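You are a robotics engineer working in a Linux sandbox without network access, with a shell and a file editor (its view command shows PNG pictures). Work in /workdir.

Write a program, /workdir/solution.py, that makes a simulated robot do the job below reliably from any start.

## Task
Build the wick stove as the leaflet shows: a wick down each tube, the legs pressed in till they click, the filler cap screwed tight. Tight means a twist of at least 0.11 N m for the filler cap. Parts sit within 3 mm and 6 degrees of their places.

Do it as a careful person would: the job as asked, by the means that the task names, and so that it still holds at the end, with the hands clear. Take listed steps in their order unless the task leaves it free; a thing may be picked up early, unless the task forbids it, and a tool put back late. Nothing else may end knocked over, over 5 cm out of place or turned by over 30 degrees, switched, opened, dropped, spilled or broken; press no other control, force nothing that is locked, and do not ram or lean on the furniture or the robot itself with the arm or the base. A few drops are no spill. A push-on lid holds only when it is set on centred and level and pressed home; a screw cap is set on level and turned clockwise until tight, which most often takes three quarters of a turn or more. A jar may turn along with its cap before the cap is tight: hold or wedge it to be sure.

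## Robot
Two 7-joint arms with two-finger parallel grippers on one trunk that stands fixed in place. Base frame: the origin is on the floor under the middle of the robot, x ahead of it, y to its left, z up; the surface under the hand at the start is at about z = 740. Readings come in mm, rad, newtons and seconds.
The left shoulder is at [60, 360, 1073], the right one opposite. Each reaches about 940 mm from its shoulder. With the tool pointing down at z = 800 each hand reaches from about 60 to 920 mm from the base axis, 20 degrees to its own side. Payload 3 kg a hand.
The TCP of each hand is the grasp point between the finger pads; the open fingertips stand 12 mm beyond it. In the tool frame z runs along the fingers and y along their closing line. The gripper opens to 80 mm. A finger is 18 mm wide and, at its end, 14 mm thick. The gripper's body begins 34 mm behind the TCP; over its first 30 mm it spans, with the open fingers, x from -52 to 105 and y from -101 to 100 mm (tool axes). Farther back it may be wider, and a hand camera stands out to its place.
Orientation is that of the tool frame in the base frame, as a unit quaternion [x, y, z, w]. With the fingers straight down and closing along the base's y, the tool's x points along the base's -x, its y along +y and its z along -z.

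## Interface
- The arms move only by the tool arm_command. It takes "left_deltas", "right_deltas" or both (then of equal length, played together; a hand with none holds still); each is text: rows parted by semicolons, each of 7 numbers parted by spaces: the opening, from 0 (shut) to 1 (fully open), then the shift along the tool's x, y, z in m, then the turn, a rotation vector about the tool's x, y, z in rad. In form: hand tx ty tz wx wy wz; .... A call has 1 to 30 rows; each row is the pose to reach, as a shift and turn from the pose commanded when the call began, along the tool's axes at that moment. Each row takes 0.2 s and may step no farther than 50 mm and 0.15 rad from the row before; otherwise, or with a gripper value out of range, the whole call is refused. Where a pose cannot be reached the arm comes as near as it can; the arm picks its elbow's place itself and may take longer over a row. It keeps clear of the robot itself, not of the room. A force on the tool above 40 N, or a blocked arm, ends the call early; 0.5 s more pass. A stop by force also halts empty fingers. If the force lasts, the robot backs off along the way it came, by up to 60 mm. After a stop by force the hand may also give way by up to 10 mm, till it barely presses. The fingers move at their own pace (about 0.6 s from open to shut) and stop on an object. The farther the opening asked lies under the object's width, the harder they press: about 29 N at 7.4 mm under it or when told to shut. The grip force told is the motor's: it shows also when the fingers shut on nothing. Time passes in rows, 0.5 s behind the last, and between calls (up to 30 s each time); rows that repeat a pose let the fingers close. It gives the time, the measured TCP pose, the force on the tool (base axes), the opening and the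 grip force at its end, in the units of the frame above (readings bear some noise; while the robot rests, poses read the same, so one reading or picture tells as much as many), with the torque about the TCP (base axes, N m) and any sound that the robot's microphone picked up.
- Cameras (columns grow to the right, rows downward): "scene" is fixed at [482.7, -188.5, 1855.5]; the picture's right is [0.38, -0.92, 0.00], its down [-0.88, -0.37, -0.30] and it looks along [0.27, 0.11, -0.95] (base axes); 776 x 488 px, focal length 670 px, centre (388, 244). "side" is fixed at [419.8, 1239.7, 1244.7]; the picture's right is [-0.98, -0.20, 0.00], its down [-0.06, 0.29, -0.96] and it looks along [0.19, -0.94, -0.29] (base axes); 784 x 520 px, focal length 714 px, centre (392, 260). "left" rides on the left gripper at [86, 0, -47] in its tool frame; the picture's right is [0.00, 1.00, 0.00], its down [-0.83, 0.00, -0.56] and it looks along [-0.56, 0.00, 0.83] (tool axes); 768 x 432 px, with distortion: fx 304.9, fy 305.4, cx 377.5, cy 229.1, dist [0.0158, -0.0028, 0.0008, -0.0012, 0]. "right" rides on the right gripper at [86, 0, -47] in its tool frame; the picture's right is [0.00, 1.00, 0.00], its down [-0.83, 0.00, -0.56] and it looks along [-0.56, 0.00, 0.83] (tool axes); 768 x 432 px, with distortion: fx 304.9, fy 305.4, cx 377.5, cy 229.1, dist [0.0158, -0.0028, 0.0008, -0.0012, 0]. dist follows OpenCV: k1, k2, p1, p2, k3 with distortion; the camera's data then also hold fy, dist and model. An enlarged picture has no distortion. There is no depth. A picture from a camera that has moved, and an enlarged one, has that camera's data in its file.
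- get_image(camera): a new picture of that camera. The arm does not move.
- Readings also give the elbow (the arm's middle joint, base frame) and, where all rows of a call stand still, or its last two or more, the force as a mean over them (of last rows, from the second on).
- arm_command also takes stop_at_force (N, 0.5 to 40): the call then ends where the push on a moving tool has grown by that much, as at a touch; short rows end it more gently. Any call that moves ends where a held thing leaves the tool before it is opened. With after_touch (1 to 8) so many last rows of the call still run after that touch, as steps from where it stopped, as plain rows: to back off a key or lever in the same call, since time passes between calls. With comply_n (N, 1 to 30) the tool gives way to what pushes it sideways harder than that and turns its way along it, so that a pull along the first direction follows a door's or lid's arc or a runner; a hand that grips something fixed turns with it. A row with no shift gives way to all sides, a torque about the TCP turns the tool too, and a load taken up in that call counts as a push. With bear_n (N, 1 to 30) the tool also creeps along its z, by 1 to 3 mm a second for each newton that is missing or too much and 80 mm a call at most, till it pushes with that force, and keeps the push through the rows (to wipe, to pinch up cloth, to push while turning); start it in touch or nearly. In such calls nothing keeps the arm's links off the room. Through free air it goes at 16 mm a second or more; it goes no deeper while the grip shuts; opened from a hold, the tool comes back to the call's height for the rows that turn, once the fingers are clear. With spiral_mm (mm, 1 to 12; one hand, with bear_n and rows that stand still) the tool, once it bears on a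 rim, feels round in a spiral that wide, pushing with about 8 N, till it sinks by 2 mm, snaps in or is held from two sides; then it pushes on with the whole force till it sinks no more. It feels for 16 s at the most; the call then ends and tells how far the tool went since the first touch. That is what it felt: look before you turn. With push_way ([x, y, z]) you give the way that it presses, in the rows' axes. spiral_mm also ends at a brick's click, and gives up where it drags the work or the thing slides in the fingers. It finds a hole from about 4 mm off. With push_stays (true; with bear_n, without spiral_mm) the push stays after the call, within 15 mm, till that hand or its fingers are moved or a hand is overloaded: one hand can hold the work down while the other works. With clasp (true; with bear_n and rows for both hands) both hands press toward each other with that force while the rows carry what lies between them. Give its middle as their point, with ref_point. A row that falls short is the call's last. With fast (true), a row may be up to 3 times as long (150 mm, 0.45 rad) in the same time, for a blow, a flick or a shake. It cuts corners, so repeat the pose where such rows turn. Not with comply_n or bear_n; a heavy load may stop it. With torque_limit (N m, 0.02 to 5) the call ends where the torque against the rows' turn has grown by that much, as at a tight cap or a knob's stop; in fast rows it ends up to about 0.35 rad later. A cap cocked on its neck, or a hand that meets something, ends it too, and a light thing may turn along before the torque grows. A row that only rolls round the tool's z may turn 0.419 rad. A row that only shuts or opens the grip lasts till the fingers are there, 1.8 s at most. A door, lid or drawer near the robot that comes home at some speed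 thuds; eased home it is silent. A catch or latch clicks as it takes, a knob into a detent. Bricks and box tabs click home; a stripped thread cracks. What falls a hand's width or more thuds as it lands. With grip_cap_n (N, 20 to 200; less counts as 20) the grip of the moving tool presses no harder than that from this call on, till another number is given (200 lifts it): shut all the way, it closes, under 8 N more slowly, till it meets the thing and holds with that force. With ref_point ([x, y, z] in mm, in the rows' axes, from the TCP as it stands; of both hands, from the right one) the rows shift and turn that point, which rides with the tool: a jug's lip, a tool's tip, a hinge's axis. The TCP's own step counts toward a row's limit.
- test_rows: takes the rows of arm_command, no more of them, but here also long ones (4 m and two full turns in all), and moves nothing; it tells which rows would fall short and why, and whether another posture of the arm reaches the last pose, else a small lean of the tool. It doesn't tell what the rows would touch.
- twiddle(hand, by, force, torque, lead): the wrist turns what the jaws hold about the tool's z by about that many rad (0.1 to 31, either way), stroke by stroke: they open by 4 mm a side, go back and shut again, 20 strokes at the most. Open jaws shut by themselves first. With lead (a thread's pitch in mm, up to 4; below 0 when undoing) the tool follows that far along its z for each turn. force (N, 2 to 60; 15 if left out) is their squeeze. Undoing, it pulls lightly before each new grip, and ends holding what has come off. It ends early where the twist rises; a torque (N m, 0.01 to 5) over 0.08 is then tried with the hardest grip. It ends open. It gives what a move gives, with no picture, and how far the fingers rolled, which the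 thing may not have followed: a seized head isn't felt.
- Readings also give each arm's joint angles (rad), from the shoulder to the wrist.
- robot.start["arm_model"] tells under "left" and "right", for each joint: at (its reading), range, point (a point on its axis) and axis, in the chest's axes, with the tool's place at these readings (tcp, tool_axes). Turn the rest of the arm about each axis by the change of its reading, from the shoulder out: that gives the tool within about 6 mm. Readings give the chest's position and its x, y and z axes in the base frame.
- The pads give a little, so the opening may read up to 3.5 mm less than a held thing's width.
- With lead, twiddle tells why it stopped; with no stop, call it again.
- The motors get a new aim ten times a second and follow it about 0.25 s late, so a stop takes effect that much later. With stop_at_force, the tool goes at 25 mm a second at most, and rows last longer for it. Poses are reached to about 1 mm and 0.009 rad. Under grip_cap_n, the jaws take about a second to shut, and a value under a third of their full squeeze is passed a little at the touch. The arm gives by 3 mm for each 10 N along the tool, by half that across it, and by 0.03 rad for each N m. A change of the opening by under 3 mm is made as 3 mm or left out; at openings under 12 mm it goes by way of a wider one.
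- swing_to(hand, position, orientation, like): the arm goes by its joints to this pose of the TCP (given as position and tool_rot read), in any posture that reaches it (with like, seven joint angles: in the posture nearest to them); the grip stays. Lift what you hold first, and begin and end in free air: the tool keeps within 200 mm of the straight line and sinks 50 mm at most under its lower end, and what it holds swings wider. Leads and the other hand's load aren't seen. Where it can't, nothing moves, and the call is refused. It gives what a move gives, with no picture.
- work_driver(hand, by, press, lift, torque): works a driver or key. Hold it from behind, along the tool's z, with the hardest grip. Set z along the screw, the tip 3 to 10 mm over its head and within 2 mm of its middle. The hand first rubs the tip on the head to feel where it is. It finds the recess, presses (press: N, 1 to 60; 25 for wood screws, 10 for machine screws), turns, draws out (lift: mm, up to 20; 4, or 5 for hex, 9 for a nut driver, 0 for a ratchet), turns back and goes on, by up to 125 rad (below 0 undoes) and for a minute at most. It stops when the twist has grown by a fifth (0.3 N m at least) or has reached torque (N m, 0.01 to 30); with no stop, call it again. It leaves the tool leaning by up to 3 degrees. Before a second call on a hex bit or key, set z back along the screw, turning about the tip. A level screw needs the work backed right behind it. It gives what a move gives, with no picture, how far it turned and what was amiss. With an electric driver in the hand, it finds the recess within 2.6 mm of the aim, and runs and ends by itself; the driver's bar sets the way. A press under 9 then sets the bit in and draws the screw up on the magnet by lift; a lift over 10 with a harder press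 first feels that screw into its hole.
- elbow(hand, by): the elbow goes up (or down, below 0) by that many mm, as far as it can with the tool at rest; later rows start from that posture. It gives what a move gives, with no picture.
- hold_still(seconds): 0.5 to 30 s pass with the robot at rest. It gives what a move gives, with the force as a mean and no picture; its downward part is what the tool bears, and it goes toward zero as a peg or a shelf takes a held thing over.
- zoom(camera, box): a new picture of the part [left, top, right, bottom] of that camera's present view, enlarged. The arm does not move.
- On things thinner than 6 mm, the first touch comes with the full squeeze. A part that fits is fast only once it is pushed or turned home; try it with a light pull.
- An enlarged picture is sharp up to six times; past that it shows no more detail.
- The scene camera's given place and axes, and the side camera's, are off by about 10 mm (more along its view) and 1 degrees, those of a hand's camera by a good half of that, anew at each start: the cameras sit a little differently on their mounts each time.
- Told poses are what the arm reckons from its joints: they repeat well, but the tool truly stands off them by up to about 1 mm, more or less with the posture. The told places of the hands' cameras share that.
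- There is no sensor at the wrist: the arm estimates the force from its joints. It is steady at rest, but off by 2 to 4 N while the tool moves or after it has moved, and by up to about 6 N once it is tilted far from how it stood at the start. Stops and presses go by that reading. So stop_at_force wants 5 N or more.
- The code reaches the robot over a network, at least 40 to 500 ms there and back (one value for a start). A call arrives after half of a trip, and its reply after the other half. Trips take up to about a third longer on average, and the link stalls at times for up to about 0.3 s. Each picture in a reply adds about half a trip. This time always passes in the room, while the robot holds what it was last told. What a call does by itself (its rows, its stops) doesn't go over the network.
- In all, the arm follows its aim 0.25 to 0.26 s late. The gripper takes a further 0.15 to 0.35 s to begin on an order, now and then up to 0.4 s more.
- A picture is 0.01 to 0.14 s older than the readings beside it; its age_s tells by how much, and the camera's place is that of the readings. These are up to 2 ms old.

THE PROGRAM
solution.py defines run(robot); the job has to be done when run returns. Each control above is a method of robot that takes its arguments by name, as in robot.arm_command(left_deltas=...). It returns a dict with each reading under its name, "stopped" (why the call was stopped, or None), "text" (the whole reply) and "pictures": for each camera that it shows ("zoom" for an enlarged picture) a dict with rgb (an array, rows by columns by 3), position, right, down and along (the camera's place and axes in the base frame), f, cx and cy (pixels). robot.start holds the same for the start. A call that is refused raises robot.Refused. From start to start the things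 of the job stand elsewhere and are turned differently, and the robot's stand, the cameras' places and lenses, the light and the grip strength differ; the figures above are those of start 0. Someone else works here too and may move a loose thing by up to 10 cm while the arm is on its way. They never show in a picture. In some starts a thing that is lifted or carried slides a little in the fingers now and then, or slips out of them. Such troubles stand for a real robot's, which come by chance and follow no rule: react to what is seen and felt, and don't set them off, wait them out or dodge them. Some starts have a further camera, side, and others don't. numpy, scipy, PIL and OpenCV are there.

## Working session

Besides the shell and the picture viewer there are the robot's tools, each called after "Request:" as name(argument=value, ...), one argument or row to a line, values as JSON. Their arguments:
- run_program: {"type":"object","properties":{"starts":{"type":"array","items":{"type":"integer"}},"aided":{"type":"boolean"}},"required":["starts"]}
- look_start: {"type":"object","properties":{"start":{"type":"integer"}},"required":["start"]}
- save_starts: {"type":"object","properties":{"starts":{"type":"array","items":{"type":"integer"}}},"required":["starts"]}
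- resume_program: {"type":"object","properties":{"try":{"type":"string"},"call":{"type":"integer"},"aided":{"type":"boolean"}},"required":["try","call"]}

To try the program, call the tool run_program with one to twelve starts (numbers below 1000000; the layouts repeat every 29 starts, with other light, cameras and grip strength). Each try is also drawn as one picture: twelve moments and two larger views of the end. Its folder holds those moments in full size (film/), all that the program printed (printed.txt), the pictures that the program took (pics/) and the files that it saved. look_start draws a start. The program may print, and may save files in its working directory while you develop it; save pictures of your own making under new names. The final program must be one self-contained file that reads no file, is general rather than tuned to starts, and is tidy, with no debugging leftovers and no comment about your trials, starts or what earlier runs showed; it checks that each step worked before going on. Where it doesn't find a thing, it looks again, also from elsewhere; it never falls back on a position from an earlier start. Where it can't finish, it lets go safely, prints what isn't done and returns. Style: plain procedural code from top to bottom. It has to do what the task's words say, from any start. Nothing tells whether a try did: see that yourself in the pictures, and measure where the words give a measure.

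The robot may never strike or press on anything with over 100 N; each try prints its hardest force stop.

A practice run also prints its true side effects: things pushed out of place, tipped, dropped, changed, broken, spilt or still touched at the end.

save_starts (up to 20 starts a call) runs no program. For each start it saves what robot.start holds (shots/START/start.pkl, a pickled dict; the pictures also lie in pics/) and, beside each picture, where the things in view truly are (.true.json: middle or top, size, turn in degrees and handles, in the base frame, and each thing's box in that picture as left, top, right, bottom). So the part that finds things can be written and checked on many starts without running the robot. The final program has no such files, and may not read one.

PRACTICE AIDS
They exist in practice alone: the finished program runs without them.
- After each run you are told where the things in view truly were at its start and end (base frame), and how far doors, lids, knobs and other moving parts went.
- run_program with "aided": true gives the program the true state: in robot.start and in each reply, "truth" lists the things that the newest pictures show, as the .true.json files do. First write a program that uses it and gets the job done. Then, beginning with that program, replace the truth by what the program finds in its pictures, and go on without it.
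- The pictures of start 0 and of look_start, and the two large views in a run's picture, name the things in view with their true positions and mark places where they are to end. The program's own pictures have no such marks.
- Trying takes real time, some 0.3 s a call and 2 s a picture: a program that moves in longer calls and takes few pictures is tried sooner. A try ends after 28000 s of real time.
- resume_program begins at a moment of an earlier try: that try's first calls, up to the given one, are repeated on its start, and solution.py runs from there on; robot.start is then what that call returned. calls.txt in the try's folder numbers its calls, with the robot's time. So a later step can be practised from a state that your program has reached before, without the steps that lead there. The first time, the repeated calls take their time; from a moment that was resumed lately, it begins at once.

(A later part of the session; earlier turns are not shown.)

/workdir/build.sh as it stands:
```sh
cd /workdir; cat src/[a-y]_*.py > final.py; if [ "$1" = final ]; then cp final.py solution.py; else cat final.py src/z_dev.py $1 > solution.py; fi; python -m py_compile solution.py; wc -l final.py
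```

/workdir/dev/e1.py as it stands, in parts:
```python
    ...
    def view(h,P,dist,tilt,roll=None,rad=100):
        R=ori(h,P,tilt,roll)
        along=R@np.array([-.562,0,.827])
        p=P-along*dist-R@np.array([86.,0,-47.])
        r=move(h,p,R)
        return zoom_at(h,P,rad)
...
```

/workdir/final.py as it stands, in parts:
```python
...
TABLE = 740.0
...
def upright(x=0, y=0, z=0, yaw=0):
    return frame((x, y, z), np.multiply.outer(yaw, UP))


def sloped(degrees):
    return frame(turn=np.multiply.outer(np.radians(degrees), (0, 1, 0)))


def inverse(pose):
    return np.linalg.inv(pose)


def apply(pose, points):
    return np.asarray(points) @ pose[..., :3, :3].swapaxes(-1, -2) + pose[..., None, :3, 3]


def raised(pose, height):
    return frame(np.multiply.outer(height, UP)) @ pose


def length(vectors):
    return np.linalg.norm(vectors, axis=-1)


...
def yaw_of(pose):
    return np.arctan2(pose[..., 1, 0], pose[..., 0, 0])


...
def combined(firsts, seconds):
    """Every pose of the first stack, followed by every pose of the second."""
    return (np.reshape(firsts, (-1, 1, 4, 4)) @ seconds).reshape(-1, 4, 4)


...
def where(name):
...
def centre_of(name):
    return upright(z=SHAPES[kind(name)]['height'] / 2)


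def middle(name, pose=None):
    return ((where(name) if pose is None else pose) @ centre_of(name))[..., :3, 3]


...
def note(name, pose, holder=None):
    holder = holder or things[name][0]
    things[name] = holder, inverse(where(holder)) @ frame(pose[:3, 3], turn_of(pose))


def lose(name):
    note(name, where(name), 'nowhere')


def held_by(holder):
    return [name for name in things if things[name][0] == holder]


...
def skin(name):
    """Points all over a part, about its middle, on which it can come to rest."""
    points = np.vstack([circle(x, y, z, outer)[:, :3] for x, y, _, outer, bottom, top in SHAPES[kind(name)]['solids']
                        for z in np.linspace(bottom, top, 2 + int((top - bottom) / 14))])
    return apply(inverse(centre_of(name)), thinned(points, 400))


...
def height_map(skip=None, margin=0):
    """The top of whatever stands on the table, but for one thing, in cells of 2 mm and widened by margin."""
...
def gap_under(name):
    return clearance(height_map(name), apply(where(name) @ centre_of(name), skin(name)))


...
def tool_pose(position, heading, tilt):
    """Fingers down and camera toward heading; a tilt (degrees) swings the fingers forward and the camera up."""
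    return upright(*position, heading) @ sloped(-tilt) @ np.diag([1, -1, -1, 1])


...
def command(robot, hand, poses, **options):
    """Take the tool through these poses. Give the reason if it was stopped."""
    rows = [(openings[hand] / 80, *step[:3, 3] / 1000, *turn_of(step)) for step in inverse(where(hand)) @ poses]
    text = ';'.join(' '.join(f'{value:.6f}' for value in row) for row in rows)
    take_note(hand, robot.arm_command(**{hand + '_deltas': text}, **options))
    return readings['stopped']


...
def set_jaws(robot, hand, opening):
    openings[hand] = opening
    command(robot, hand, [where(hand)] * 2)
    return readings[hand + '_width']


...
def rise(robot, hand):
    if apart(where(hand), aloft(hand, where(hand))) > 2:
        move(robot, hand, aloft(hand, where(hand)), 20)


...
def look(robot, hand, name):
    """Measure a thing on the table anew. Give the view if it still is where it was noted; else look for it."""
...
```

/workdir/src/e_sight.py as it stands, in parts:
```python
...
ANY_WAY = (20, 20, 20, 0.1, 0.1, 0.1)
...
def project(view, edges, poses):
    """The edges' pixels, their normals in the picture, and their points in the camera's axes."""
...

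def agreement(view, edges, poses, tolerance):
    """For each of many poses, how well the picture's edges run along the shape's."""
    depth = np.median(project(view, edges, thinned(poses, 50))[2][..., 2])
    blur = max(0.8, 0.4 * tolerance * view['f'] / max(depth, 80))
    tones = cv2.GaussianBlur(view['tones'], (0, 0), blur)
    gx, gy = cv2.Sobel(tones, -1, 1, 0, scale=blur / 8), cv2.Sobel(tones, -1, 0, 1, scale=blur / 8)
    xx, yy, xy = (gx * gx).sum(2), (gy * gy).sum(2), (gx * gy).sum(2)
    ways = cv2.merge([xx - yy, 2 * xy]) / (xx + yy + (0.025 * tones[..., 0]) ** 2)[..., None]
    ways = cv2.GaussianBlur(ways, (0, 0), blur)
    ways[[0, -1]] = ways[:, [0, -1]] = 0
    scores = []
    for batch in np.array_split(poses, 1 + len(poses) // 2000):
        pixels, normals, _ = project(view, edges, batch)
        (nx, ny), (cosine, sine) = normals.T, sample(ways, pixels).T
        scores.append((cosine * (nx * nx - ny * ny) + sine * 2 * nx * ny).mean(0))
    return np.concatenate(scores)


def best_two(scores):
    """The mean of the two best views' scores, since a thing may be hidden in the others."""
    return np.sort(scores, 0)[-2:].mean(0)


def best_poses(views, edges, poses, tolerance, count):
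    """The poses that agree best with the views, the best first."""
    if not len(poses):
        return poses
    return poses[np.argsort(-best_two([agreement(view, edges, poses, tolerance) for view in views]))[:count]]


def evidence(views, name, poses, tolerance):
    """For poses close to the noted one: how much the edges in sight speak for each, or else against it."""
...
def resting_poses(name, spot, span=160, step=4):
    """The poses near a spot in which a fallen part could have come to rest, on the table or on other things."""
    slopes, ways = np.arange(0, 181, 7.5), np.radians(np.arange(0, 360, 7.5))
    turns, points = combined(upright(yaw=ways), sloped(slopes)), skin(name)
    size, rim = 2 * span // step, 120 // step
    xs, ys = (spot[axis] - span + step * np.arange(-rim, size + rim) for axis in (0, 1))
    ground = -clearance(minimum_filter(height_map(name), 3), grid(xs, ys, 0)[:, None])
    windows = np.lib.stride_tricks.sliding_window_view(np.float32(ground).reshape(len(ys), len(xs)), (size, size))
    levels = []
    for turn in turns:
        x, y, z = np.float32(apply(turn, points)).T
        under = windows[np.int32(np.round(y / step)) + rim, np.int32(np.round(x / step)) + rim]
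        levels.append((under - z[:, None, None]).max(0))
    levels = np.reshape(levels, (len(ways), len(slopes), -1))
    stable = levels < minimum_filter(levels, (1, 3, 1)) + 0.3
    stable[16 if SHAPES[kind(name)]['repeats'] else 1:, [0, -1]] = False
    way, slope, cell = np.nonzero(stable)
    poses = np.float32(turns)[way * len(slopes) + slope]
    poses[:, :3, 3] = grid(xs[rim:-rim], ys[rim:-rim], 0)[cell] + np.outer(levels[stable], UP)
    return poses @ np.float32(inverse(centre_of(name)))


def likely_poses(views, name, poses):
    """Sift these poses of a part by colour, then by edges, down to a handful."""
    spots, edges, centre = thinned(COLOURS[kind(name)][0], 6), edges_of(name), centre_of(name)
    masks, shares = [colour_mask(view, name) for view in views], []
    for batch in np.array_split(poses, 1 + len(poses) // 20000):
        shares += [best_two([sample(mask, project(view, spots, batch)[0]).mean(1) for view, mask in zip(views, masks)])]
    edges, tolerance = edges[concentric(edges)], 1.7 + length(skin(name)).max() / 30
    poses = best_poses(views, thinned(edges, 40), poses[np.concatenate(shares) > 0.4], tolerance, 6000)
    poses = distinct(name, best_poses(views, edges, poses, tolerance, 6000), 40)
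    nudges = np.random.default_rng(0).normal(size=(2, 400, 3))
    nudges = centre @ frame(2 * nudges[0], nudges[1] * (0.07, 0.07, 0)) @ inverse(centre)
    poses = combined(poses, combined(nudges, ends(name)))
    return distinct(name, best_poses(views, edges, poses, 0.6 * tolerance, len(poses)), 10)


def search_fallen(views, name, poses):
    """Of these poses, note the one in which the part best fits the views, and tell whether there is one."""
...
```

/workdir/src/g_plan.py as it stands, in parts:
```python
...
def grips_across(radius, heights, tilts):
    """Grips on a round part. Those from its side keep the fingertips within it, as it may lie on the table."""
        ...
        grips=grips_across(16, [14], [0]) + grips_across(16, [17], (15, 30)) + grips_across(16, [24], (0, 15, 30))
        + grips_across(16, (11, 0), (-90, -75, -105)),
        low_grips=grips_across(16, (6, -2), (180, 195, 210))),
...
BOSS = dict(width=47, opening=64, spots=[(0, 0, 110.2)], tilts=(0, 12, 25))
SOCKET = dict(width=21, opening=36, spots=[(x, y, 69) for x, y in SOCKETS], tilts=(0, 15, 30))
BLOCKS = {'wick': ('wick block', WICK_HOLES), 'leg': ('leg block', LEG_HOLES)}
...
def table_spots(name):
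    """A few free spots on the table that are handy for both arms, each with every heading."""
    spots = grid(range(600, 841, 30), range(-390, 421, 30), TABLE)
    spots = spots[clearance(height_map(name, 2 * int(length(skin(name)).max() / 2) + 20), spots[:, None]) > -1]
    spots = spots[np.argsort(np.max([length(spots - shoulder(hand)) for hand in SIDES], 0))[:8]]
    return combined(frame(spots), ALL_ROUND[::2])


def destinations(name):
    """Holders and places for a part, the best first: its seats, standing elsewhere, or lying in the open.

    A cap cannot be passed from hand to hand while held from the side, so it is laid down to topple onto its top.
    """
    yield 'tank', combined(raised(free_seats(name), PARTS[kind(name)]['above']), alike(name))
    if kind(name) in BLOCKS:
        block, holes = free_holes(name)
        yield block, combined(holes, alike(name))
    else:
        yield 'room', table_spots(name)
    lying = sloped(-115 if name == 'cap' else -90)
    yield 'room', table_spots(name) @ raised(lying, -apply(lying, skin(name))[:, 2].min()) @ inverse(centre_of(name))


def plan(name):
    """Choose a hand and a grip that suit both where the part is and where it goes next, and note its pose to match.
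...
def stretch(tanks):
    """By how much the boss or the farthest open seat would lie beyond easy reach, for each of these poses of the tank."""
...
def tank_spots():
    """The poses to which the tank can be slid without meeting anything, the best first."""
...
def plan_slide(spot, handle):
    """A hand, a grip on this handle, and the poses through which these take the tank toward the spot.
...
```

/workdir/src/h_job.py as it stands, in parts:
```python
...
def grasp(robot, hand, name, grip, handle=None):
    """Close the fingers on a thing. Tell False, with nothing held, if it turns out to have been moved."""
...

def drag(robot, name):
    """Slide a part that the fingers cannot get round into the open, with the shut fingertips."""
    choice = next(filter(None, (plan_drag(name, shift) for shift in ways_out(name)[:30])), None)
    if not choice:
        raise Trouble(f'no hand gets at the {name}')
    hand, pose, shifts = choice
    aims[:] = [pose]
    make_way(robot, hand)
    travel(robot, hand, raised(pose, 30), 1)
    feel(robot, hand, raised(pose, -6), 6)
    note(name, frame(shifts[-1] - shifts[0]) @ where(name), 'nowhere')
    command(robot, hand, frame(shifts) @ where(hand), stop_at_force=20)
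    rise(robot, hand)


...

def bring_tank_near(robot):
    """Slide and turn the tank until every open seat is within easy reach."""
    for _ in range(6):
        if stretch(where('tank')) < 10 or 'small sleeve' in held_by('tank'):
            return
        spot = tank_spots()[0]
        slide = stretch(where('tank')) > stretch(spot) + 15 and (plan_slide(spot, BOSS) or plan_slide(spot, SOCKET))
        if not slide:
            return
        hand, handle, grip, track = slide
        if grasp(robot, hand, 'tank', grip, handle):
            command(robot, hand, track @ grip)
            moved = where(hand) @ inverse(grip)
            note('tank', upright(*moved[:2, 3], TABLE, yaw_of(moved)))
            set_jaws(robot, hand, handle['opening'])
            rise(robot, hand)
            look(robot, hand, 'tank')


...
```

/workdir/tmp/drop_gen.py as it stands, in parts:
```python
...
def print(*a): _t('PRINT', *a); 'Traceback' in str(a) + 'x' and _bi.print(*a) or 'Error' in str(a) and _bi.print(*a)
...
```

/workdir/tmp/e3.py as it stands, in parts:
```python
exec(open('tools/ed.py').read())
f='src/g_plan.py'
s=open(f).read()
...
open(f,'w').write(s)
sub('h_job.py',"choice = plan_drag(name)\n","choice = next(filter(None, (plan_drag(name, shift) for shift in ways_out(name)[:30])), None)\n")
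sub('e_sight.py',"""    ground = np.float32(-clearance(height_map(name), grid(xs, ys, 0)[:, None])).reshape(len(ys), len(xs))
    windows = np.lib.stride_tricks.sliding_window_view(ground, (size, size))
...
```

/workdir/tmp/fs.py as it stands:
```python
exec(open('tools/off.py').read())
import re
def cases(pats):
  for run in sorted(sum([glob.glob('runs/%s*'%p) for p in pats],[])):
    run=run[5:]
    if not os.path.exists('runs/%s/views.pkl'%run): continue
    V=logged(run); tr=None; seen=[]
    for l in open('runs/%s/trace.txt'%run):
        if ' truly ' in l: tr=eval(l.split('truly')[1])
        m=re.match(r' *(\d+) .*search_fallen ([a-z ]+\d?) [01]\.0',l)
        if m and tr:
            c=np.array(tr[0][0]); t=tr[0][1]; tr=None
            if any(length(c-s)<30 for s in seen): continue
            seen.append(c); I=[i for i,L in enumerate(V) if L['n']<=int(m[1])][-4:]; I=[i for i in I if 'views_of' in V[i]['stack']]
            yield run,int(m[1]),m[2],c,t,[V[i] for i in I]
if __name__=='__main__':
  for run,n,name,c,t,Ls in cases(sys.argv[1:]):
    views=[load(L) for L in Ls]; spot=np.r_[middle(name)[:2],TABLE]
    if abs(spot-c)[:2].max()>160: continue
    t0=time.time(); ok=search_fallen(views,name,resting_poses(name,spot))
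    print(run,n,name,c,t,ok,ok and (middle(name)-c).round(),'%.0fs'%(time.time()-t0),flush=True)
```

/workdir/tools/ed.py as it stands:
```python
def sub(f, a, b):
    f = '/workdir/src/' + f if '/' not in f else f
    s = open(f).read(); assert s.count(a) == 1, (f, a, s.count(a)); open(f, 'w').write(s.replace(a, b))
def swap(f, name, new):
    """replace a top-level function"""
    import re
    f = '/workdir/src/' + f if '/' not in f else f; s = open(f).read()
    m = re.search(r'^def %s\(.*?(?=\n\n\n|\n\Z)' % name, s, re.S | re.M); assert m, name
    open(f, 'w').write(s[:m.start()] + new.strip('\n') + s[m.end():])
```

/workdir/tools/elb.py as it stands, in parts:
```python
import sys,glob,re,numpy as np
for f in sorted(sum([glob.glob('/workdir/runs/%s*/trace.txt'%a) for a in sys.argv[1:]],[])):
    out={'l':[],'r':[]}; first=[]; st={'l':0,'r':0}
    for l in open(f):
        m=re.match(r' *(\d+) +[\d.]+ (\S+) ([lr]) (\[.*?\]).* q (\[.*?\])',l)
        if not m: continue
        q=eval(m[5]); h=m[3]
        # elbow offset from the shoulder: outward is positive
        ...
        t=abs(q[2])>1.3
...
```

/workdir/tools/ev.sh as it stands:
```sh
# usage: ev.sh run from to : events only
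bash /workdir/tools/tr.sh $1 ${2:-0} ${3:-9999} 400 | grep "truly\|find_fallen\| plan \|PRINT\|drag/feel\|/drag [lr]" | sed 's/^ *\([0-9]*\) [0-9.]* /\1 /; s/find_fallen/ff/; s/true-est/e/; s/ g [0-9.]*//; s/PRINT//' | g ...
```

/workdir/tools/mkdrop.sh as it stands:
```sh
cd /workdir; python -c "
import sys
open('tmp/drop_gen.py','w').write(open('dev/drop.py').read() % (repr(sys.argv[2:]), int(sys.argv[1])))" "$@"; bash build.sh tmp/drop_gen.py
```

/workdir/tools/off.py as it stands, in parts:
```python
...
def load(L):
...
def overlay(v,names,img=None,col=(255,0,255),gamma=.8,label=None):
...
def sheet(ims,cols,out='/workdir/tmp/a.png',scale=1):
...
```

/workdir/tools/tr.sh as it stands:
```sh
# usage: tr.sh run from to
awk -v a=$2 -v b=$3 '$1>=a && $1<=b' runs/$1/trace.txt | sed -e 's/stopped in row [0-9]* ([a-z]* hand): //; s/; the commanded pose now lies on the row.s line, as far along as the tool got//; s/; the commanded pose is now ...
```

View /workdir/tmp/a.png

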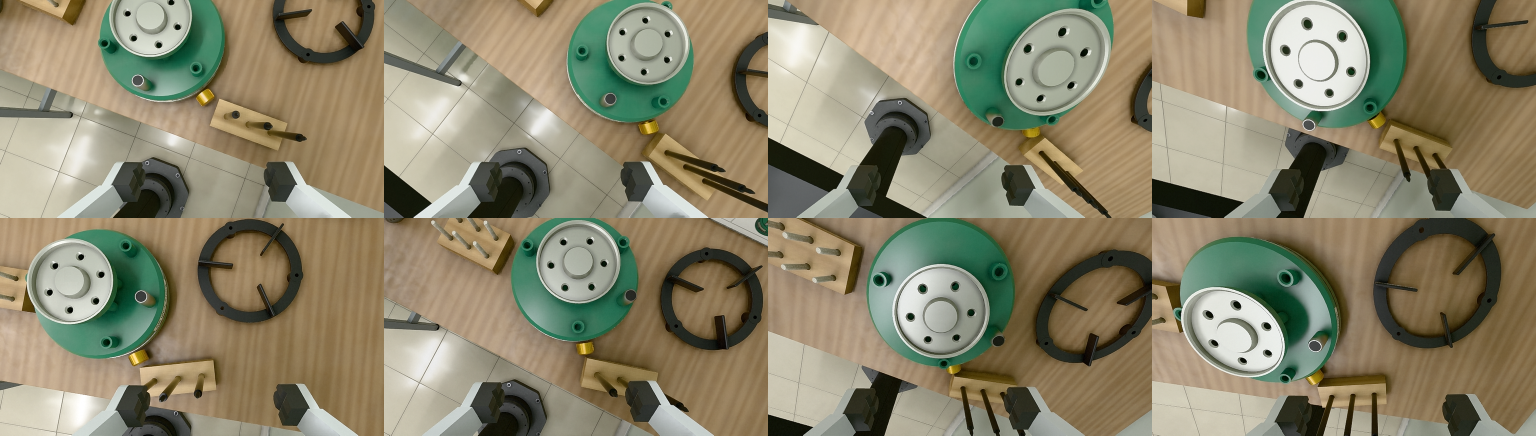

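```bash
cd /workdir && cat > tmp/e4.py <<'E'
exec(open('tools/ed.py').read())
sub('e_sight.py',"minimum_filter(height_map(name), 3)","minimum_filter(height_map(name), 3 if name == 'ring' else 7)")
sub('g_plan.py',"+ grips_across(16, (11, 0), (-90, -75, -105)),","+ [tool_pose((back, 0, 11), 0, tilt) for back in (2, 8) for tilt in (-90, -75, -105, 90, 105)],")
sub('g_plan.py',"tilts=(0, 15, 30))","tilts=(0, 15, 30, -25))")
sub('g_plan.py',"""    lying = sloped(-115 if name == 'cap' else -90)
    yield 'room', table_spots(name) @ raised(lying, -apply(lying, skin(name))[:, 2].min()) @ inverse(centre_of(name))
""","""    lying = sloped((-115, 112) if name == 'cap' else [-90])
    lying = raised(lying, -apply(lying, skin(name))[..., 2].min(1)) @ inverse(centre_of(name))
    yield 'room', combined(table_spots(name), lying)
""")
swap('h_job.py','bring_tank_near','''def slide_tank(robot, spot):
    """Slide and turn the tank toward a spot. Tell False if no hand can."""
    slide = plan_slide(spot, BOSS) or plan_slide(spot, SOCKET)
    if slide:
        hand, handle, grip, track = slide
        if grasp(robot, hand, 'tank', grip, handle):
            command(robot, hand, track @ grip)
            moved = where(hand) @ inverse(grip)
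            note('tank', upright(*moved[:2, 3], TABLE, yaw_of(moved)))
            set_jaws(robot, hand, handle['opening'])
            rise(robot, hand)
            look(robot, hand, 'tank')
    return bool(slide)


def bring_tank_near(robot):
    """Get every open seat within easy reach. With the loose sleeves on, the tank is moved only in need."""
    for _ in range(6):
        if stretch(where('tank')) < (50 if 'small sleeve' in held_by('tank') else 10):
            return
        spot = tank_spots()[0]
        if stretch(where('tank')) < stretch(spot) + 15 or not slide_tank(robot, spot):
            return


def make_room(robot, name):
    """Free a part that the fingers cannot get round: take the tank away from it, or else slide it into the open."""
    spots, distance = tank_spots(), length((middle(name) - middle('tank'))[:2])
    spots = spots[length(spots[:, :2, 3] - middle(name)[:2]) > distance + 50]
    if not (120 < distance < 175 and len(spots) and slide_tank(robot, spots[0])):
        drag(robot, name)
    lose(name)
''')
sub('h_job.py',"            drag(robot, name)\n            raise","            make_room(robot, name)\n            raise")
sub('h_job.py',"""        bring_tank_near(robot)
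        hand, holder""","""        if where(name)[2, 2] > 0.9 and not shunned:
            bring_tank_near(robot)
        hand, holder""")
E
python tmp/e4.py; cat > tmp/r9.py <<'E'
__name__='x'; exec(open('tmp/fs.py').read())
for run,n,name,c,t,Ls in cases(['021_start43','021_start10']):
    views=[load(L) for L in Ls]; spot=np.r_[middle(name)[:2],TABLE]
    print(run,search_fallen(views,name,resting_poses(name,c)),middle(name)-c,where(name)[:3,2])
    x, y, z = where(name)[:3, 2]; note(name, upright(*where(name)[:3, 3], np.arctan2(y, x)) @ sloped(np.degrees(np.arccos(z))))
    print(gap_under(name),plan(name) is not None); spots=tank_spots(); distance=length((middle(name) - middle('tank'))[:2])
    spots = spots[length(spots[:, :2, 3] - middle(name)[:2]) > distance + 50]; print(distance,where('tank')[:2,3],spots[:1,:2,3])
E
python tmp/r9.py
```

```text
021_start10 False [-20.8  107.1   71.45] [0. 0. 1.]
26.382326204594733 True
96.9044938761017 [701.75 -29.69] [[751.75 -19.69]]
021_start43 False [108.07 -15.73  71.22] [-0.  0.  1.]
26.19471540048403 True
96.8255358646864 [738.06 -31.93] [[828.06 -11.93]]
```

```bash
cd /workdir && sed -i 's/ > 0.9 and not shunned:/ > 0.9:/' src/h_job.py; cat > tmp/r10.py <<'E'
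__name__='x'; exec(open('tmp/fs.py').read())
ims=[]; f=fit; lp=likely_poses
for run,n,name,c,t,Ls in cases(sys.argv[1:]):
    views=[load(L) for L in Ls]
    P=resting_poses(name,c,40); print((length(middle(name,P)-c)<5).sum())
    D=lp(views,name,P); print((middle(name,D)-c).round().tolist(),D[:,2,2])
    def fit(*a):
        r=f(*a)
        if length(middle(name)-c)<8 and len(a)==3: print(middle(name)-c,where(name)[:3,2],np.round(r,2),evidence(views, name, where(name)[None], 0.7))
        return r
    likely_poses=lambda *a:D
    print(search_fallen(views,name,D)); note(name,D[0],'room'); f(views,name,ANY_WAY)
    for v in views:
        p=project(v,np.array([[*c,1,0,0,0]]),np.eye(4))[0][0].astype(int)
        for im in (overlay(v,[]),overlay(v,[name])): ims.append(cv2.resize(im[max(0,p[1]-30):p[1]+30,p[0]-30:p[0]+30],(180,180),interpolation=cv2.INTER_CUBIC))
sheet(ims,8)
E
python tmp/r10.py 021_start43 021_start10
```

```text
768
[[0.0, -1.0, -0.0], [-0.0, 1.0, -2.0], [3.0, -2.0, -1.0], [22.0, -1.0, 30.0], [26.0, 0.0, 42.0], [34.0, -4.0, 37.0], [3.0, -3.0, 2.0], [-2.0, 1.0, 5.0], [1.0, -1.0, -5.0], [26.0, 5.0, 48.0]] [-0.62 -0.99 -0.99  0.3   0.33  0.33 -0.71 -0.68 -0.99  0.31]
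[-0.41 -0.6  -0.51] [ 0.6  -0.46 -0.65] [  0.48 412.  ] [89.57]
[-0.46  0.58 -0.23] [-0.58  0.51  0.64] [  0.48 272.  ] [66.66]
[ 0.39 -0.48 -0.82] [-0.16 -0.03 -0.99] [  0.47 398.  ] [94.7]
[ 0.21 -0.38  0.06] [0.19 0.07 0.98] [  0.54 288.  ] [83.36]
[-0.1  -2.4  -1.43] [-0.17 -0.16 -0.97] [  0.51 391.  ] [97.43]
[ 0.77 -1.82 -0.82] [0.13 0.16 0.98] [  0.53 289.  ] [88.77]
[ 0.55 -0.27  1.18] [ 0.3  -0.4  -0.87] [  0.45 398.  ] [69.27]
[0.88 0.04 1.19] [-0.31  0.42  0.85] [  0.52 280.  ] [66.32]
[-0.09  0.06  2.9 ] [ 0.71 -0.37 -0.6 ] [  0.45 427.  ] [87.5]
[-0.27  0.86  2.16] [-0.69  0.43  0.59] [  0.45 278.  ] [64.52]
[-0.16 -0.71 -1.01] [-0.06  0.03 -1.  ] [  0.52 421.  ] [111.83]
[-0.25 -0.78 -0.44] [ 0.08 -0.06  1.  ] [  0.58 299.  ] [94.02]
True
768
[[-16.0, -38.0, 31.0], [1.0, 1.0, -5.0], [4.0, -2.0, -5.0], [3.0, -1.0, 4.0], [-13.0, -44.0, 33.0], [2.0, -0.0, 0.0], [-0.0, 3.0, -9.0], [29.0, -19.0, 29.0], [3.0, -6.0, -9.0], [0.0, -0.0, 4.0]] [ 0.12 -0.99 -0.99  0.68  0.12 -0.71 -1.    0.22 -1.   -0.74]
[ 0.69 -0.3   0.73] [-0.2   0.03 -0.98] [  0.44 371.  ] [85.48]
[ 1.04 -0.21 -0.48] [0.14 0.06 0.99] [  0.58 276.  ] [74.17]
[ 3.92 -1.97  1.95] [ 0.13 -0.16 -0.98] [  0.44 372.  ] [64.1]
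[ 3.02 -0.86  0.35] [0.02 0.09 1.  ] [  0.48 258.  ] [58.88]
[4.64 1.65 4.86] [ 0.42 -0.67  0.61] [  0.54 235.  ] [28.42]
[2.49 0.64 1.22] [-0.24  0.63 -0.74] [  0.44 398.  ] [71.25]
[2.84 0.58 1.57] [ 0.24 -0.6   0.77] [  0.47 258.  ] [58.88]
[-0.84  0.49 -1.46] [-0.05 -0.15 -0.99] [  0.48 367.  ] [73.51]
[ 0.2   0.52 -1.89] [0.02 0.23 0.97] [  0.56 256.  ] [58.23]
[0.26 0.59 2.75] [ 0.45 -0.56 -0.7 ] [  0.45 399.  ] [62.87]
[2.01 1.09 2.86] [-0.45  0.53  0.72] [  0.45 257.  ] [30.42]
True
```

View /workdir/tmp/a.png

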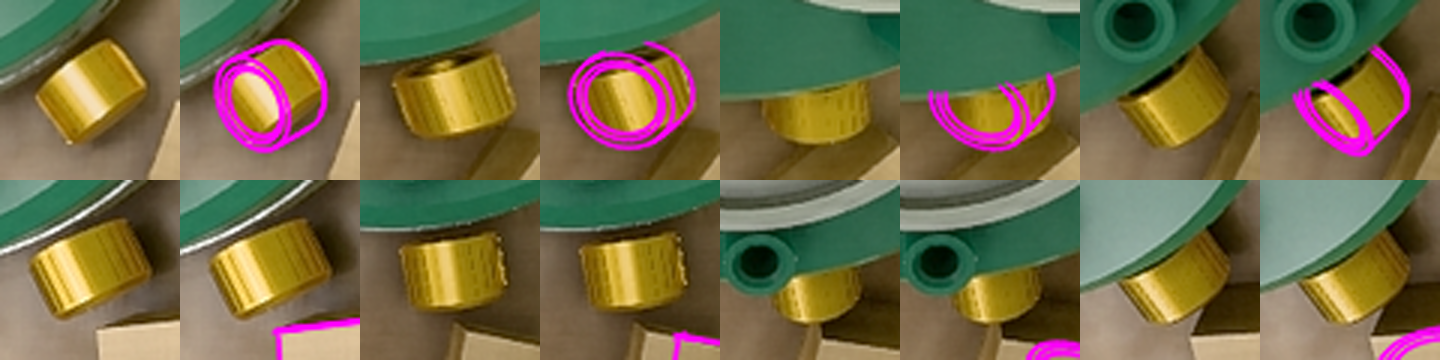

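```bash
cd /workdir && cat > tmp/e5.py <<'E'
exec(open('tools/ed.py').read())
f='e_sight.py'
sub(f,'''def agreement(view, edges, poses, tolerance):
    """For each of many poses, how well the picture's edges run along the shape's."""
''','''def fronting(view, edges, poses):
    """Which edges of a round part are on its near side or its near end, in each of these poses."""
    rays = apply(inverse(poses), [view['camera'][:3, 3]]) - edges[:, :3]
    return (rays[..., 2] * (edges[:, 2] - edges[:, 2].mean()) > 0) | ((rays * edges[:, :3])[..., :2].sum(-1) >= 0)


def agreement(view, edges, poses, tolerance, front_only=False):
    """For each of many poses, how well the picture's edges run along the shape's."""
''')
sub(f,"""        scores.append((cosine * (nx * nx - ny * ny) + sine * 2 * nx * ny).mean(0))
""","""        counted = fronting(view, edges, batch).T if front_only else True
        scores.append((cosine * (nx * nx - ny * ny) + sine * 2 * nx * ny).mean(0, where=counted))
""")
swap(f,'best_poses','''def best_poses(views, edges, poses, tolerance, count, front_only=False):
    """The poses that agree best with the views, the best first."""
    if not len(poses):
        return poses
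    scores = best_two([agreement(view, edges, poses, tolerance, front_only) for view in views])
    return poses[np.argsort(-scores)[:count]]
''')
sub(f,"> 0.4], tolerance, 6000)","> 0.4], tolerance, 6000, True)")
sub(f,"poses, tolerance, 6000), 40)","poses, tolerance, 6000, True), 40)")
sub(f,"0.6 * tolerance, len(poses))","0.6 * tolerance, len(poses), True)")
E
python tmp/e5.py; sed -i "s/ok and (middle(name)-c).round(),/ok and ((middle(name)-c).round().tolist(),round(np.degrees(np.arccos(where(name)[2,2])))),/" tmp/fs.py; timeout 560 python tmp/fs.py 018 019 020 > tmp/fs0.txt 2>&1 & timeout 560 python tmp/fs.py 021 > tmp/fs1.txt 2>&1; wait; cat tmp/fs0.txt tmp/fs1.txt
```

```text
018_start41 75 cap [610. 108. 756.] 90 True ([0.0, 1.0, 1.0], 94) 25s
018_start41 352 leg 2 [ 726. -134.  746.] 90 True ([-0.0, -0.0, -0.0], 90) 29s
<string>:622: RuntimeWarning: Mean of empty slice.
numpy/_core/_methods.py:136: RuntimeWarning: invalid value encountered in divide
  ret = um.true_divide(
018_start41 462 ring [713.  30. 914.] 13 True ([1.0, -2.0, 0.0], 13) 74s
018_start42 74 cap [656.   2. 801.] 0 True ([-0.0, -1.0, 0.0], 0) 28s
018_start42 204 wick 2 [624.  78. 744.] 90 True ([1.0, -0.0, 2.0], 91) 22s
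018_start43 72 cap [685. -84. 801.] 180 True ([1.0, -1.0, -0.0], 179) 32s
018_start43 1363 ring [742. -30. 914.] 13 True ([-2.0, 1.0, 0.0], 13) 76s
019_start41 290 cap [579. 293. 751.] 180 True ([0.0, 0.0, -1.0], 179) 37s
019_start43 76 cap [599. -35. 751.] 180 True ([1.0, 0.0, -1.0], 179) 42s
020_start3 73 cap [662.  95. 751.] 180 True ([0.0, -1.0, -0.0], 179) 37s
020_start3 226 wick 1 [675.  -9. 794.] 90 True ([-0.0, -1.0, -0.0], 89) 27s
020_start4 256 small sleeve [729.  21. 826.] 0 True ([-1.0, -0.0, -0.0], 0) 47s
020_start4 314 leg 1 [ 658. -186.  745.] 90 True ([-1.0, 1.0, 1.0], 88) 33s
021_start10 74 cap [ 626. -145.  756.] 90 True ([-0.0, -0.0, 1.0], 92) 32s
021_start43 83 cap [ 628. -113.  756.] 90 True ([0.0, -0.0, 0.0], 88) 41s
021_start6 301 small sleeve [805. 155. 776.] 0 True ([-0.0, -0.0, -0.0], 0) 44s
021_start6 359 leg 1 [720.  64. 847.] 84 False False 34s
021_start7 70 cap [630. 141. 751.] 0 True ([-0.0, -0.0, -1.0], 1) 32s
021_start7 367 leg 1 [ 700. -146.  753.] 83 True ([4.0, -3.0, 1.0], 98) 37s
021_start7 403 leg 1 [598. 121. 746.] 90 True ([1.0, -0.0, -0.0], 90) 28s
021_start8 219 wick 1 [717.  36. 846.] 75 True ([3.0, -0.0, -4.0], 100) 28s
```

```bash
cd /workdir && python - <<'E'
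exec(open('tools/ed.py').read())
sub('e_sight.py',"""        counted = fronting(view, edges, batch).T if front_only else True
        scores.append((cosine * (nx * nx - ny * ny) + sine * 2 * nx * ny).mean(0, where=counted))
""","""        weights = fronting(view, edges, batch).T + 0.01 if front_only else None
        scores.append(np.average(cosine * (nx * nx - ny * ny) + sine * 2 * nx * ny, 0, weights))
""")
E
python tmp/r10.py 021_start6 2>&1 | tail -12 | cut -c1-300; bash tools/mkdrop.sh 2 cap cap cap cap
```

```text
6
[[-27.0, 1.0, -10.0], [-35.0, 5.0, -3.0], [-1.0, -0.0, -0.0], [-19.0, -4.0, -7.0], [-5.0, -15.0, -10.0], [-43.0, 10.0, -10.0], [2.0, 3.0, -5.0], [-32.0, 3.0, 16.0], [-11.0, -10.0, -7.0], [-15.0, -12.0, 28.0]] [ 0.04  0.03  1.    0.01 -0.02  0.04 -1.    0.03  0.   -0.02]
[-0.4  -0.21 -0.47] [0. 0. 1.] [  0.94 295.  ] [137.16]
[-0.42 -0.2  -3.45] [-0.  0. -1.] [  0.62 456.  ] [113.12]
[-0.39 -0.16 -3.49] [ 0.  0. -1.] [  0.63 457.  ] [113.19]
[-0.42 -0.15 -0.52] [ 0. -0.  1.] [  0.95 297.  ] [137.29]
True
12
[[9.0, 3.0, -9.0], [16.0, 21.0, -15.0], [6.0, 11.0, -18.0], [-26.0, 10.0, -9.0], [18.0, 5.0, -8.0], [8.0, 7.0, -9.0], [17.0, 3.0, -9.0], [-8.0, 15.0, -5.0], [-24.0, -23.0, -8.0], [-0.0, 11.0, -11.0]] [-0.36  0.54 -0.43  0.22 -0.56 -0.71 -0.1   0.55  0.01 -0.69]
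[-0.29  6.89 -1.02] [-0.7  -0.01  0.72] [  0.32 272.  ] [-21.9]
[ 0.46  0.05 -4.59] [ 0.96  0.28 -0.07] [  0.33 265.  ] [-2.35]
False
1454 final.py
```

Request:
run_program(
  starts=[43,10,11,12],
  aided=true,
)

```text
start 43: the program ran to its end; ended at 1166 s after 292 calls; force stops 0; side effects: stove cap on the floor; picture: runs/022_start43/film.png
truly, at the start (base frame, mm): stove tank middle [837.0, -42.0, 792.0], turned -6.0 degrees; cotton wick middle [700.0, 224.0, 777.0], turned -89.0 degrees; cotton wick middle [740.0, 225.0, 777.0], turned -89.0 degrees; cotton wick middle [701.0, 184.0, 777.0], turned -89.0 degrees; cotton wick middle [741.0, 185.0, 777.0], turned -89.0 degrees; cotton wick middle [701.0, 144.0, 777.0], turned -89.0 degrees; cotton wick middle [741.0, 145.0, 777.0], turned -89.0 degrees; small burner sleeve middle [704.0, 386.0, 776.0], turned -5.0 degrees; large burner sleeve middle [869.0, 368.0, 775.0], turned 21.0 degrees; pan ring middle [839.0, -304.0, 755.0], turned -176.0 degrees; filler cap middle [560.0, -6.0, 751.0], turned 99.0 degrees; stove leg middle [592.0, -155.0, 811.0], turned -75.0 degrees; stove leg middle [604.0, -198.0, 811.0], turned -75.0 degrees; stove leg middle [616.0, -242.0, 811.0], turned -75.0 degrees; leg block middle [604.0, -198.0, 755.0], turned -75.0 degrees; wick block middle [721.0, 185.0, 753.0], turned -89.0 degrees
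truly, at the end (base frame, mm): 
 | #57 cap N N GIVE UP

start 10: the program ran to its end; ended at 519 s after 154 calls; force stops 0; side effects: stove cap on the floor; picture: runs/022_start10/film.png
truly, at the start (base frame, mm): stove tank middle [771.0, 2.0, 792.0], turned -79.0 degrees; cotton wick middle [701.0, 284.0, 777.0], turned -93.0 degrees; cotton wick middle [740.0, 282.0, 777.0], turned -93.0 degrees; cotton wick middle [699.0, 244.0, 777.0], turned -93.0 degrees; cotton wick middle [738.0, 242.0, 777.0], turned -93.0 degrees; cotton wick middle [697.0, 204.0, 777.0], turned -93.0 degrees; cotton wick middle [737.0, 202.0, 777.0], turned -93.0 degrees; small burner sleeve middle [656.0, 371.0, 776.0], turned -80.0 degrees; large burner sleeve middle [917.0, 240.0, 775.0], turned 99.0 degrees; pan ring middle [877.0, -316.0, 755.0], turned 89.0 degrees; filler cap middle [683.0, -252.0, 751.0], turned -81.0 degrees; stove leg middle [604.0, -198.0, 811.0], turned -90.0 degrees; stove leg middle [604.0, -243.0, 811.0], turned -90.0 degrees; stove leg middle [604.0, -288.0, 811.0], turned -90.0 degrees; leg block middle [604.0, -243.0, 755.0], turned -90.0 degrees; wick block middle [719.0, 243.0, 753.0], turned -93.0 degrees
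truly, at the end (base frame, mm): stove tank middle [700.0, -29.0, 792.0], turned -85.0 degrees; cotton wick middle [701.0, 284.0, 777.0], turned -93.0 degrees; cotton wick middle [740.0, 282.0, 777.0], turned -93.0 degrees; cotton wick middle [699.0, 244.0, 777.0], turned -93.0 degrees; cotton wick middle [738.0, 242.0, 777.0], turned -93.0 degrees; cotton wick middle [697.0, 204.0, 777.0], turned -93.0 degrees; cotton wick middle [737.0, 202.0, 777.0], turned -93.0 degrees; small burner sleeve middle [656.0, 371.0, 776.0], turned -80.0 degrees; large burner sleeve middle [917.0, 240.0, 775.0], turned 99.0 degrees; pan ring middle [877.0, -316.0, 755.0], turned 89.0 degrees; filler cap middle [892.0, -458.0, 16.0], turned 12.0 degrees; stove leg middle [604.0, -198.0, 811.0], turned -90.0 degrees; stove leg middle [604.0, -243.0, 811.0], turned -90.0 degrees; stove leg middle [604.0, -288.0, 811.0], turned -90.0 degrees; leaflet middle [1110.0, -293.0, 873.0], turned -92.0 degrees; leg block middle [604.0, -243.0, 755.0], turned -90.0 degrees
 | #53 cap N N GIVE UP

start 11: the program ran to its end; ended at 1431 s after 509 calls; force stops 0; side effects: none; picture: runs/022_start11/film.png
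truly, at the start (base frame, mm): stove tank middle [829.0, -11.0, 792.0], turned 163.0 degrees; cotton wick middle [591.0, 303.0, 777.0], turned -85.0 degrees; cotton wick middle [631.0, 307.0, 777.0], turned -85.0 degrees; cotton wick middle [595.0, 263.0, 777.0], turned -85.0 degrees; cotton wick middle [634.0, 267.0, 777.0], turned -85.0 degrees; cotton wick middle [598.0, 224.0, 777.0], turned -85.0 degrees; cotton wick middle [638.0, 227.0, 777.0], turned -85.0 degrees; small burner sleeve middle [874.0, 423.0, 776.0], turned 42.0 degrees; large burner sleeve middle [798.0, 259.0, 775.0], turned -57.0 degrees; pan ring middle [800.0, -327.0, 755.0], turned -85.0 degrees; filler cap middle [568.0, -1.0, 751.0], turned 172.0 degrees; stove leg middle [630.0, -214.0, 811.0], turned -103.0 degrees; stove leg middle [620.0, -258.0, 811.0], turned -103.0 degrees; stove leg middle [610.0, -301.0, 811.0], turned -103.0 degrees; wick block middle [614.0, 265.0, 753.0], turned -85.0 degrees; leg block middle [620.0, -258.0, 755.0], turned -103.0 degrees
truly, at the end (base frame, mm): stove tank middle [794.0, -35.0, 792.0], turned -123.0 degrees; cotton wick middle [591.0, 303.0, 777.0], turned -85.0 degrees; cotton wick middle [631.0, 307.0, 777.0], turned -85.0 degrees; cotton wick middle [595.0, 263.0, 777.0], turned -85.0 degrees; cotton wick middle [634.0, 267.0, 777.0], turned -85.0 degrees; cotton wick middle [598.0, 224.0, 777.0], turned -85.0 degrees; cotton wick middle [638.0, 227.0, 777.0], turned -85.0 degrees; small burner sleeve middle [874.0, 423.0, 776.0], turned 42.0 degrees; large burner sleeve middle [798.0, 259.0, 775.0], turned -57.0 degrees; pan ring middle [800.0, -327.0, 755.0], turned -85.0 degrees; filler cap middle [712.0, 17.0, 823.0], turned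 28.0 degrees; stove leg middle [630.0, -214.0, 811.0], turned -103.0 degrees; stove leg middle [620.0, -258.0, 811.0], turned -103.0 degrees; stove leg middle [610.0, -301.0, 811.0], turned -103.0 degrees; leg block middle [620.0, -258.0, 755.0], turned -103.0 degrees; wick block middle [614.0, 265.0, 753.0], turned -85.0 degrees
 | #55 cap d r d r stood | #258 cap | #298 cap | #338 cap d r seated

start 12: the program ran to its end; ended at 1001 s after 373 calls; force stops 0; side effects: none; picture: runs/022_start12/film.png
truly, at the start (base frame, mm): stove tank middle [701.0, 100.0, 792.0], turned 180.0 degrees; cotton wick middle [654.0, 390.0, 777.0], turned -83.0 degrees; cotton wick middle [694.0, 395.0, 777.0], turned -83.0 degrees; cotton wick middle [659.0, 350.0, 777.0], turned -83.0 degrees; cotton wick middle [699.0, 355.0, 777.0], turned -83.0 degrees; cotton wick middle [663.0, 311.0, 777.0], turned -83.0 degrees; cotton wick middle [703.0, 315.0, 777.0], turned -83.0 degrees; small burner sleeve middle [733.0, 467.0, 776.0], turned 84.0 degrees; large burner sleeve middle [896.0, 334.0, 775.0], turned -82.0 degrees; pan ring middle [804.0, -222.0, 755.0], turned -61.0 degrees; filler cap middle [581.0, 322.0, 751.0], turned -103.0 degrees; stove leg middle [593.0, -118.0, 811.0], turned -95.0 degrees; stove leg middle [589.0, -162.0, 811.0], turned -95.0 degrees; stove leg middle [585.0, -207.0, 811.0], turned -95.0 degrees; wick block middle [679.0, 353.0, 753.0], turned -83.0 degrees; leg block middle [589.0, -162.0, 755.0], turned -95.0 degrees
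truly, at the end (base frame, mm): stove tank middle [690.0, 59.0, 792.0], turned -134.0 degrees; cotton wick middle [654.0, 390.0, 777.0], turned -83.0 degrees; cotton wick middle [694.0, 395.0, 777.0], turned -83.0 degrees; cotton wick middle [659.0, 350.0, 777.0], turned -83.0 degrees; cotton wick middle [699.0, 355.0, 777.0], turned -83.0 degrees; cotton wick middle [663.0, 311.0, 777.0], turned -83.0 degrees; cotton wick middle [703.0, 315.0, 777.0], turned -83.0 degrees; small burner sleeve middle [733.0, 467.0, 776.0], turned 84.0 degrees; large burner sleeve middle [896.0, 334.0, 775.0], turned -82.0 degrees; pan ring middle [804.0, -222.0, 755.0], turned -61.0 degrees; filler cap middle [620.0, 126.0, 823.0], turned -142.0 degrees; stove leg middle [593.0, -118.0, 811.0], turned -95.0 degrees; stove leg middle [589.0, -162.0, 811.0], turned -95.0 degrees; stove leg middle [585.0, -207.0, 811.0], turned -95.0 degrees; wick block middle [679.0, 353.0, 753.0], turned -83.0 degrees; leg block middle [589.0, -162.0, 755.0], turned -95.0 degrees
 | #53 cap r stood | #169 cap (#207 cap slipped out of the right hand) | #236 cap | #276 cap seated
```

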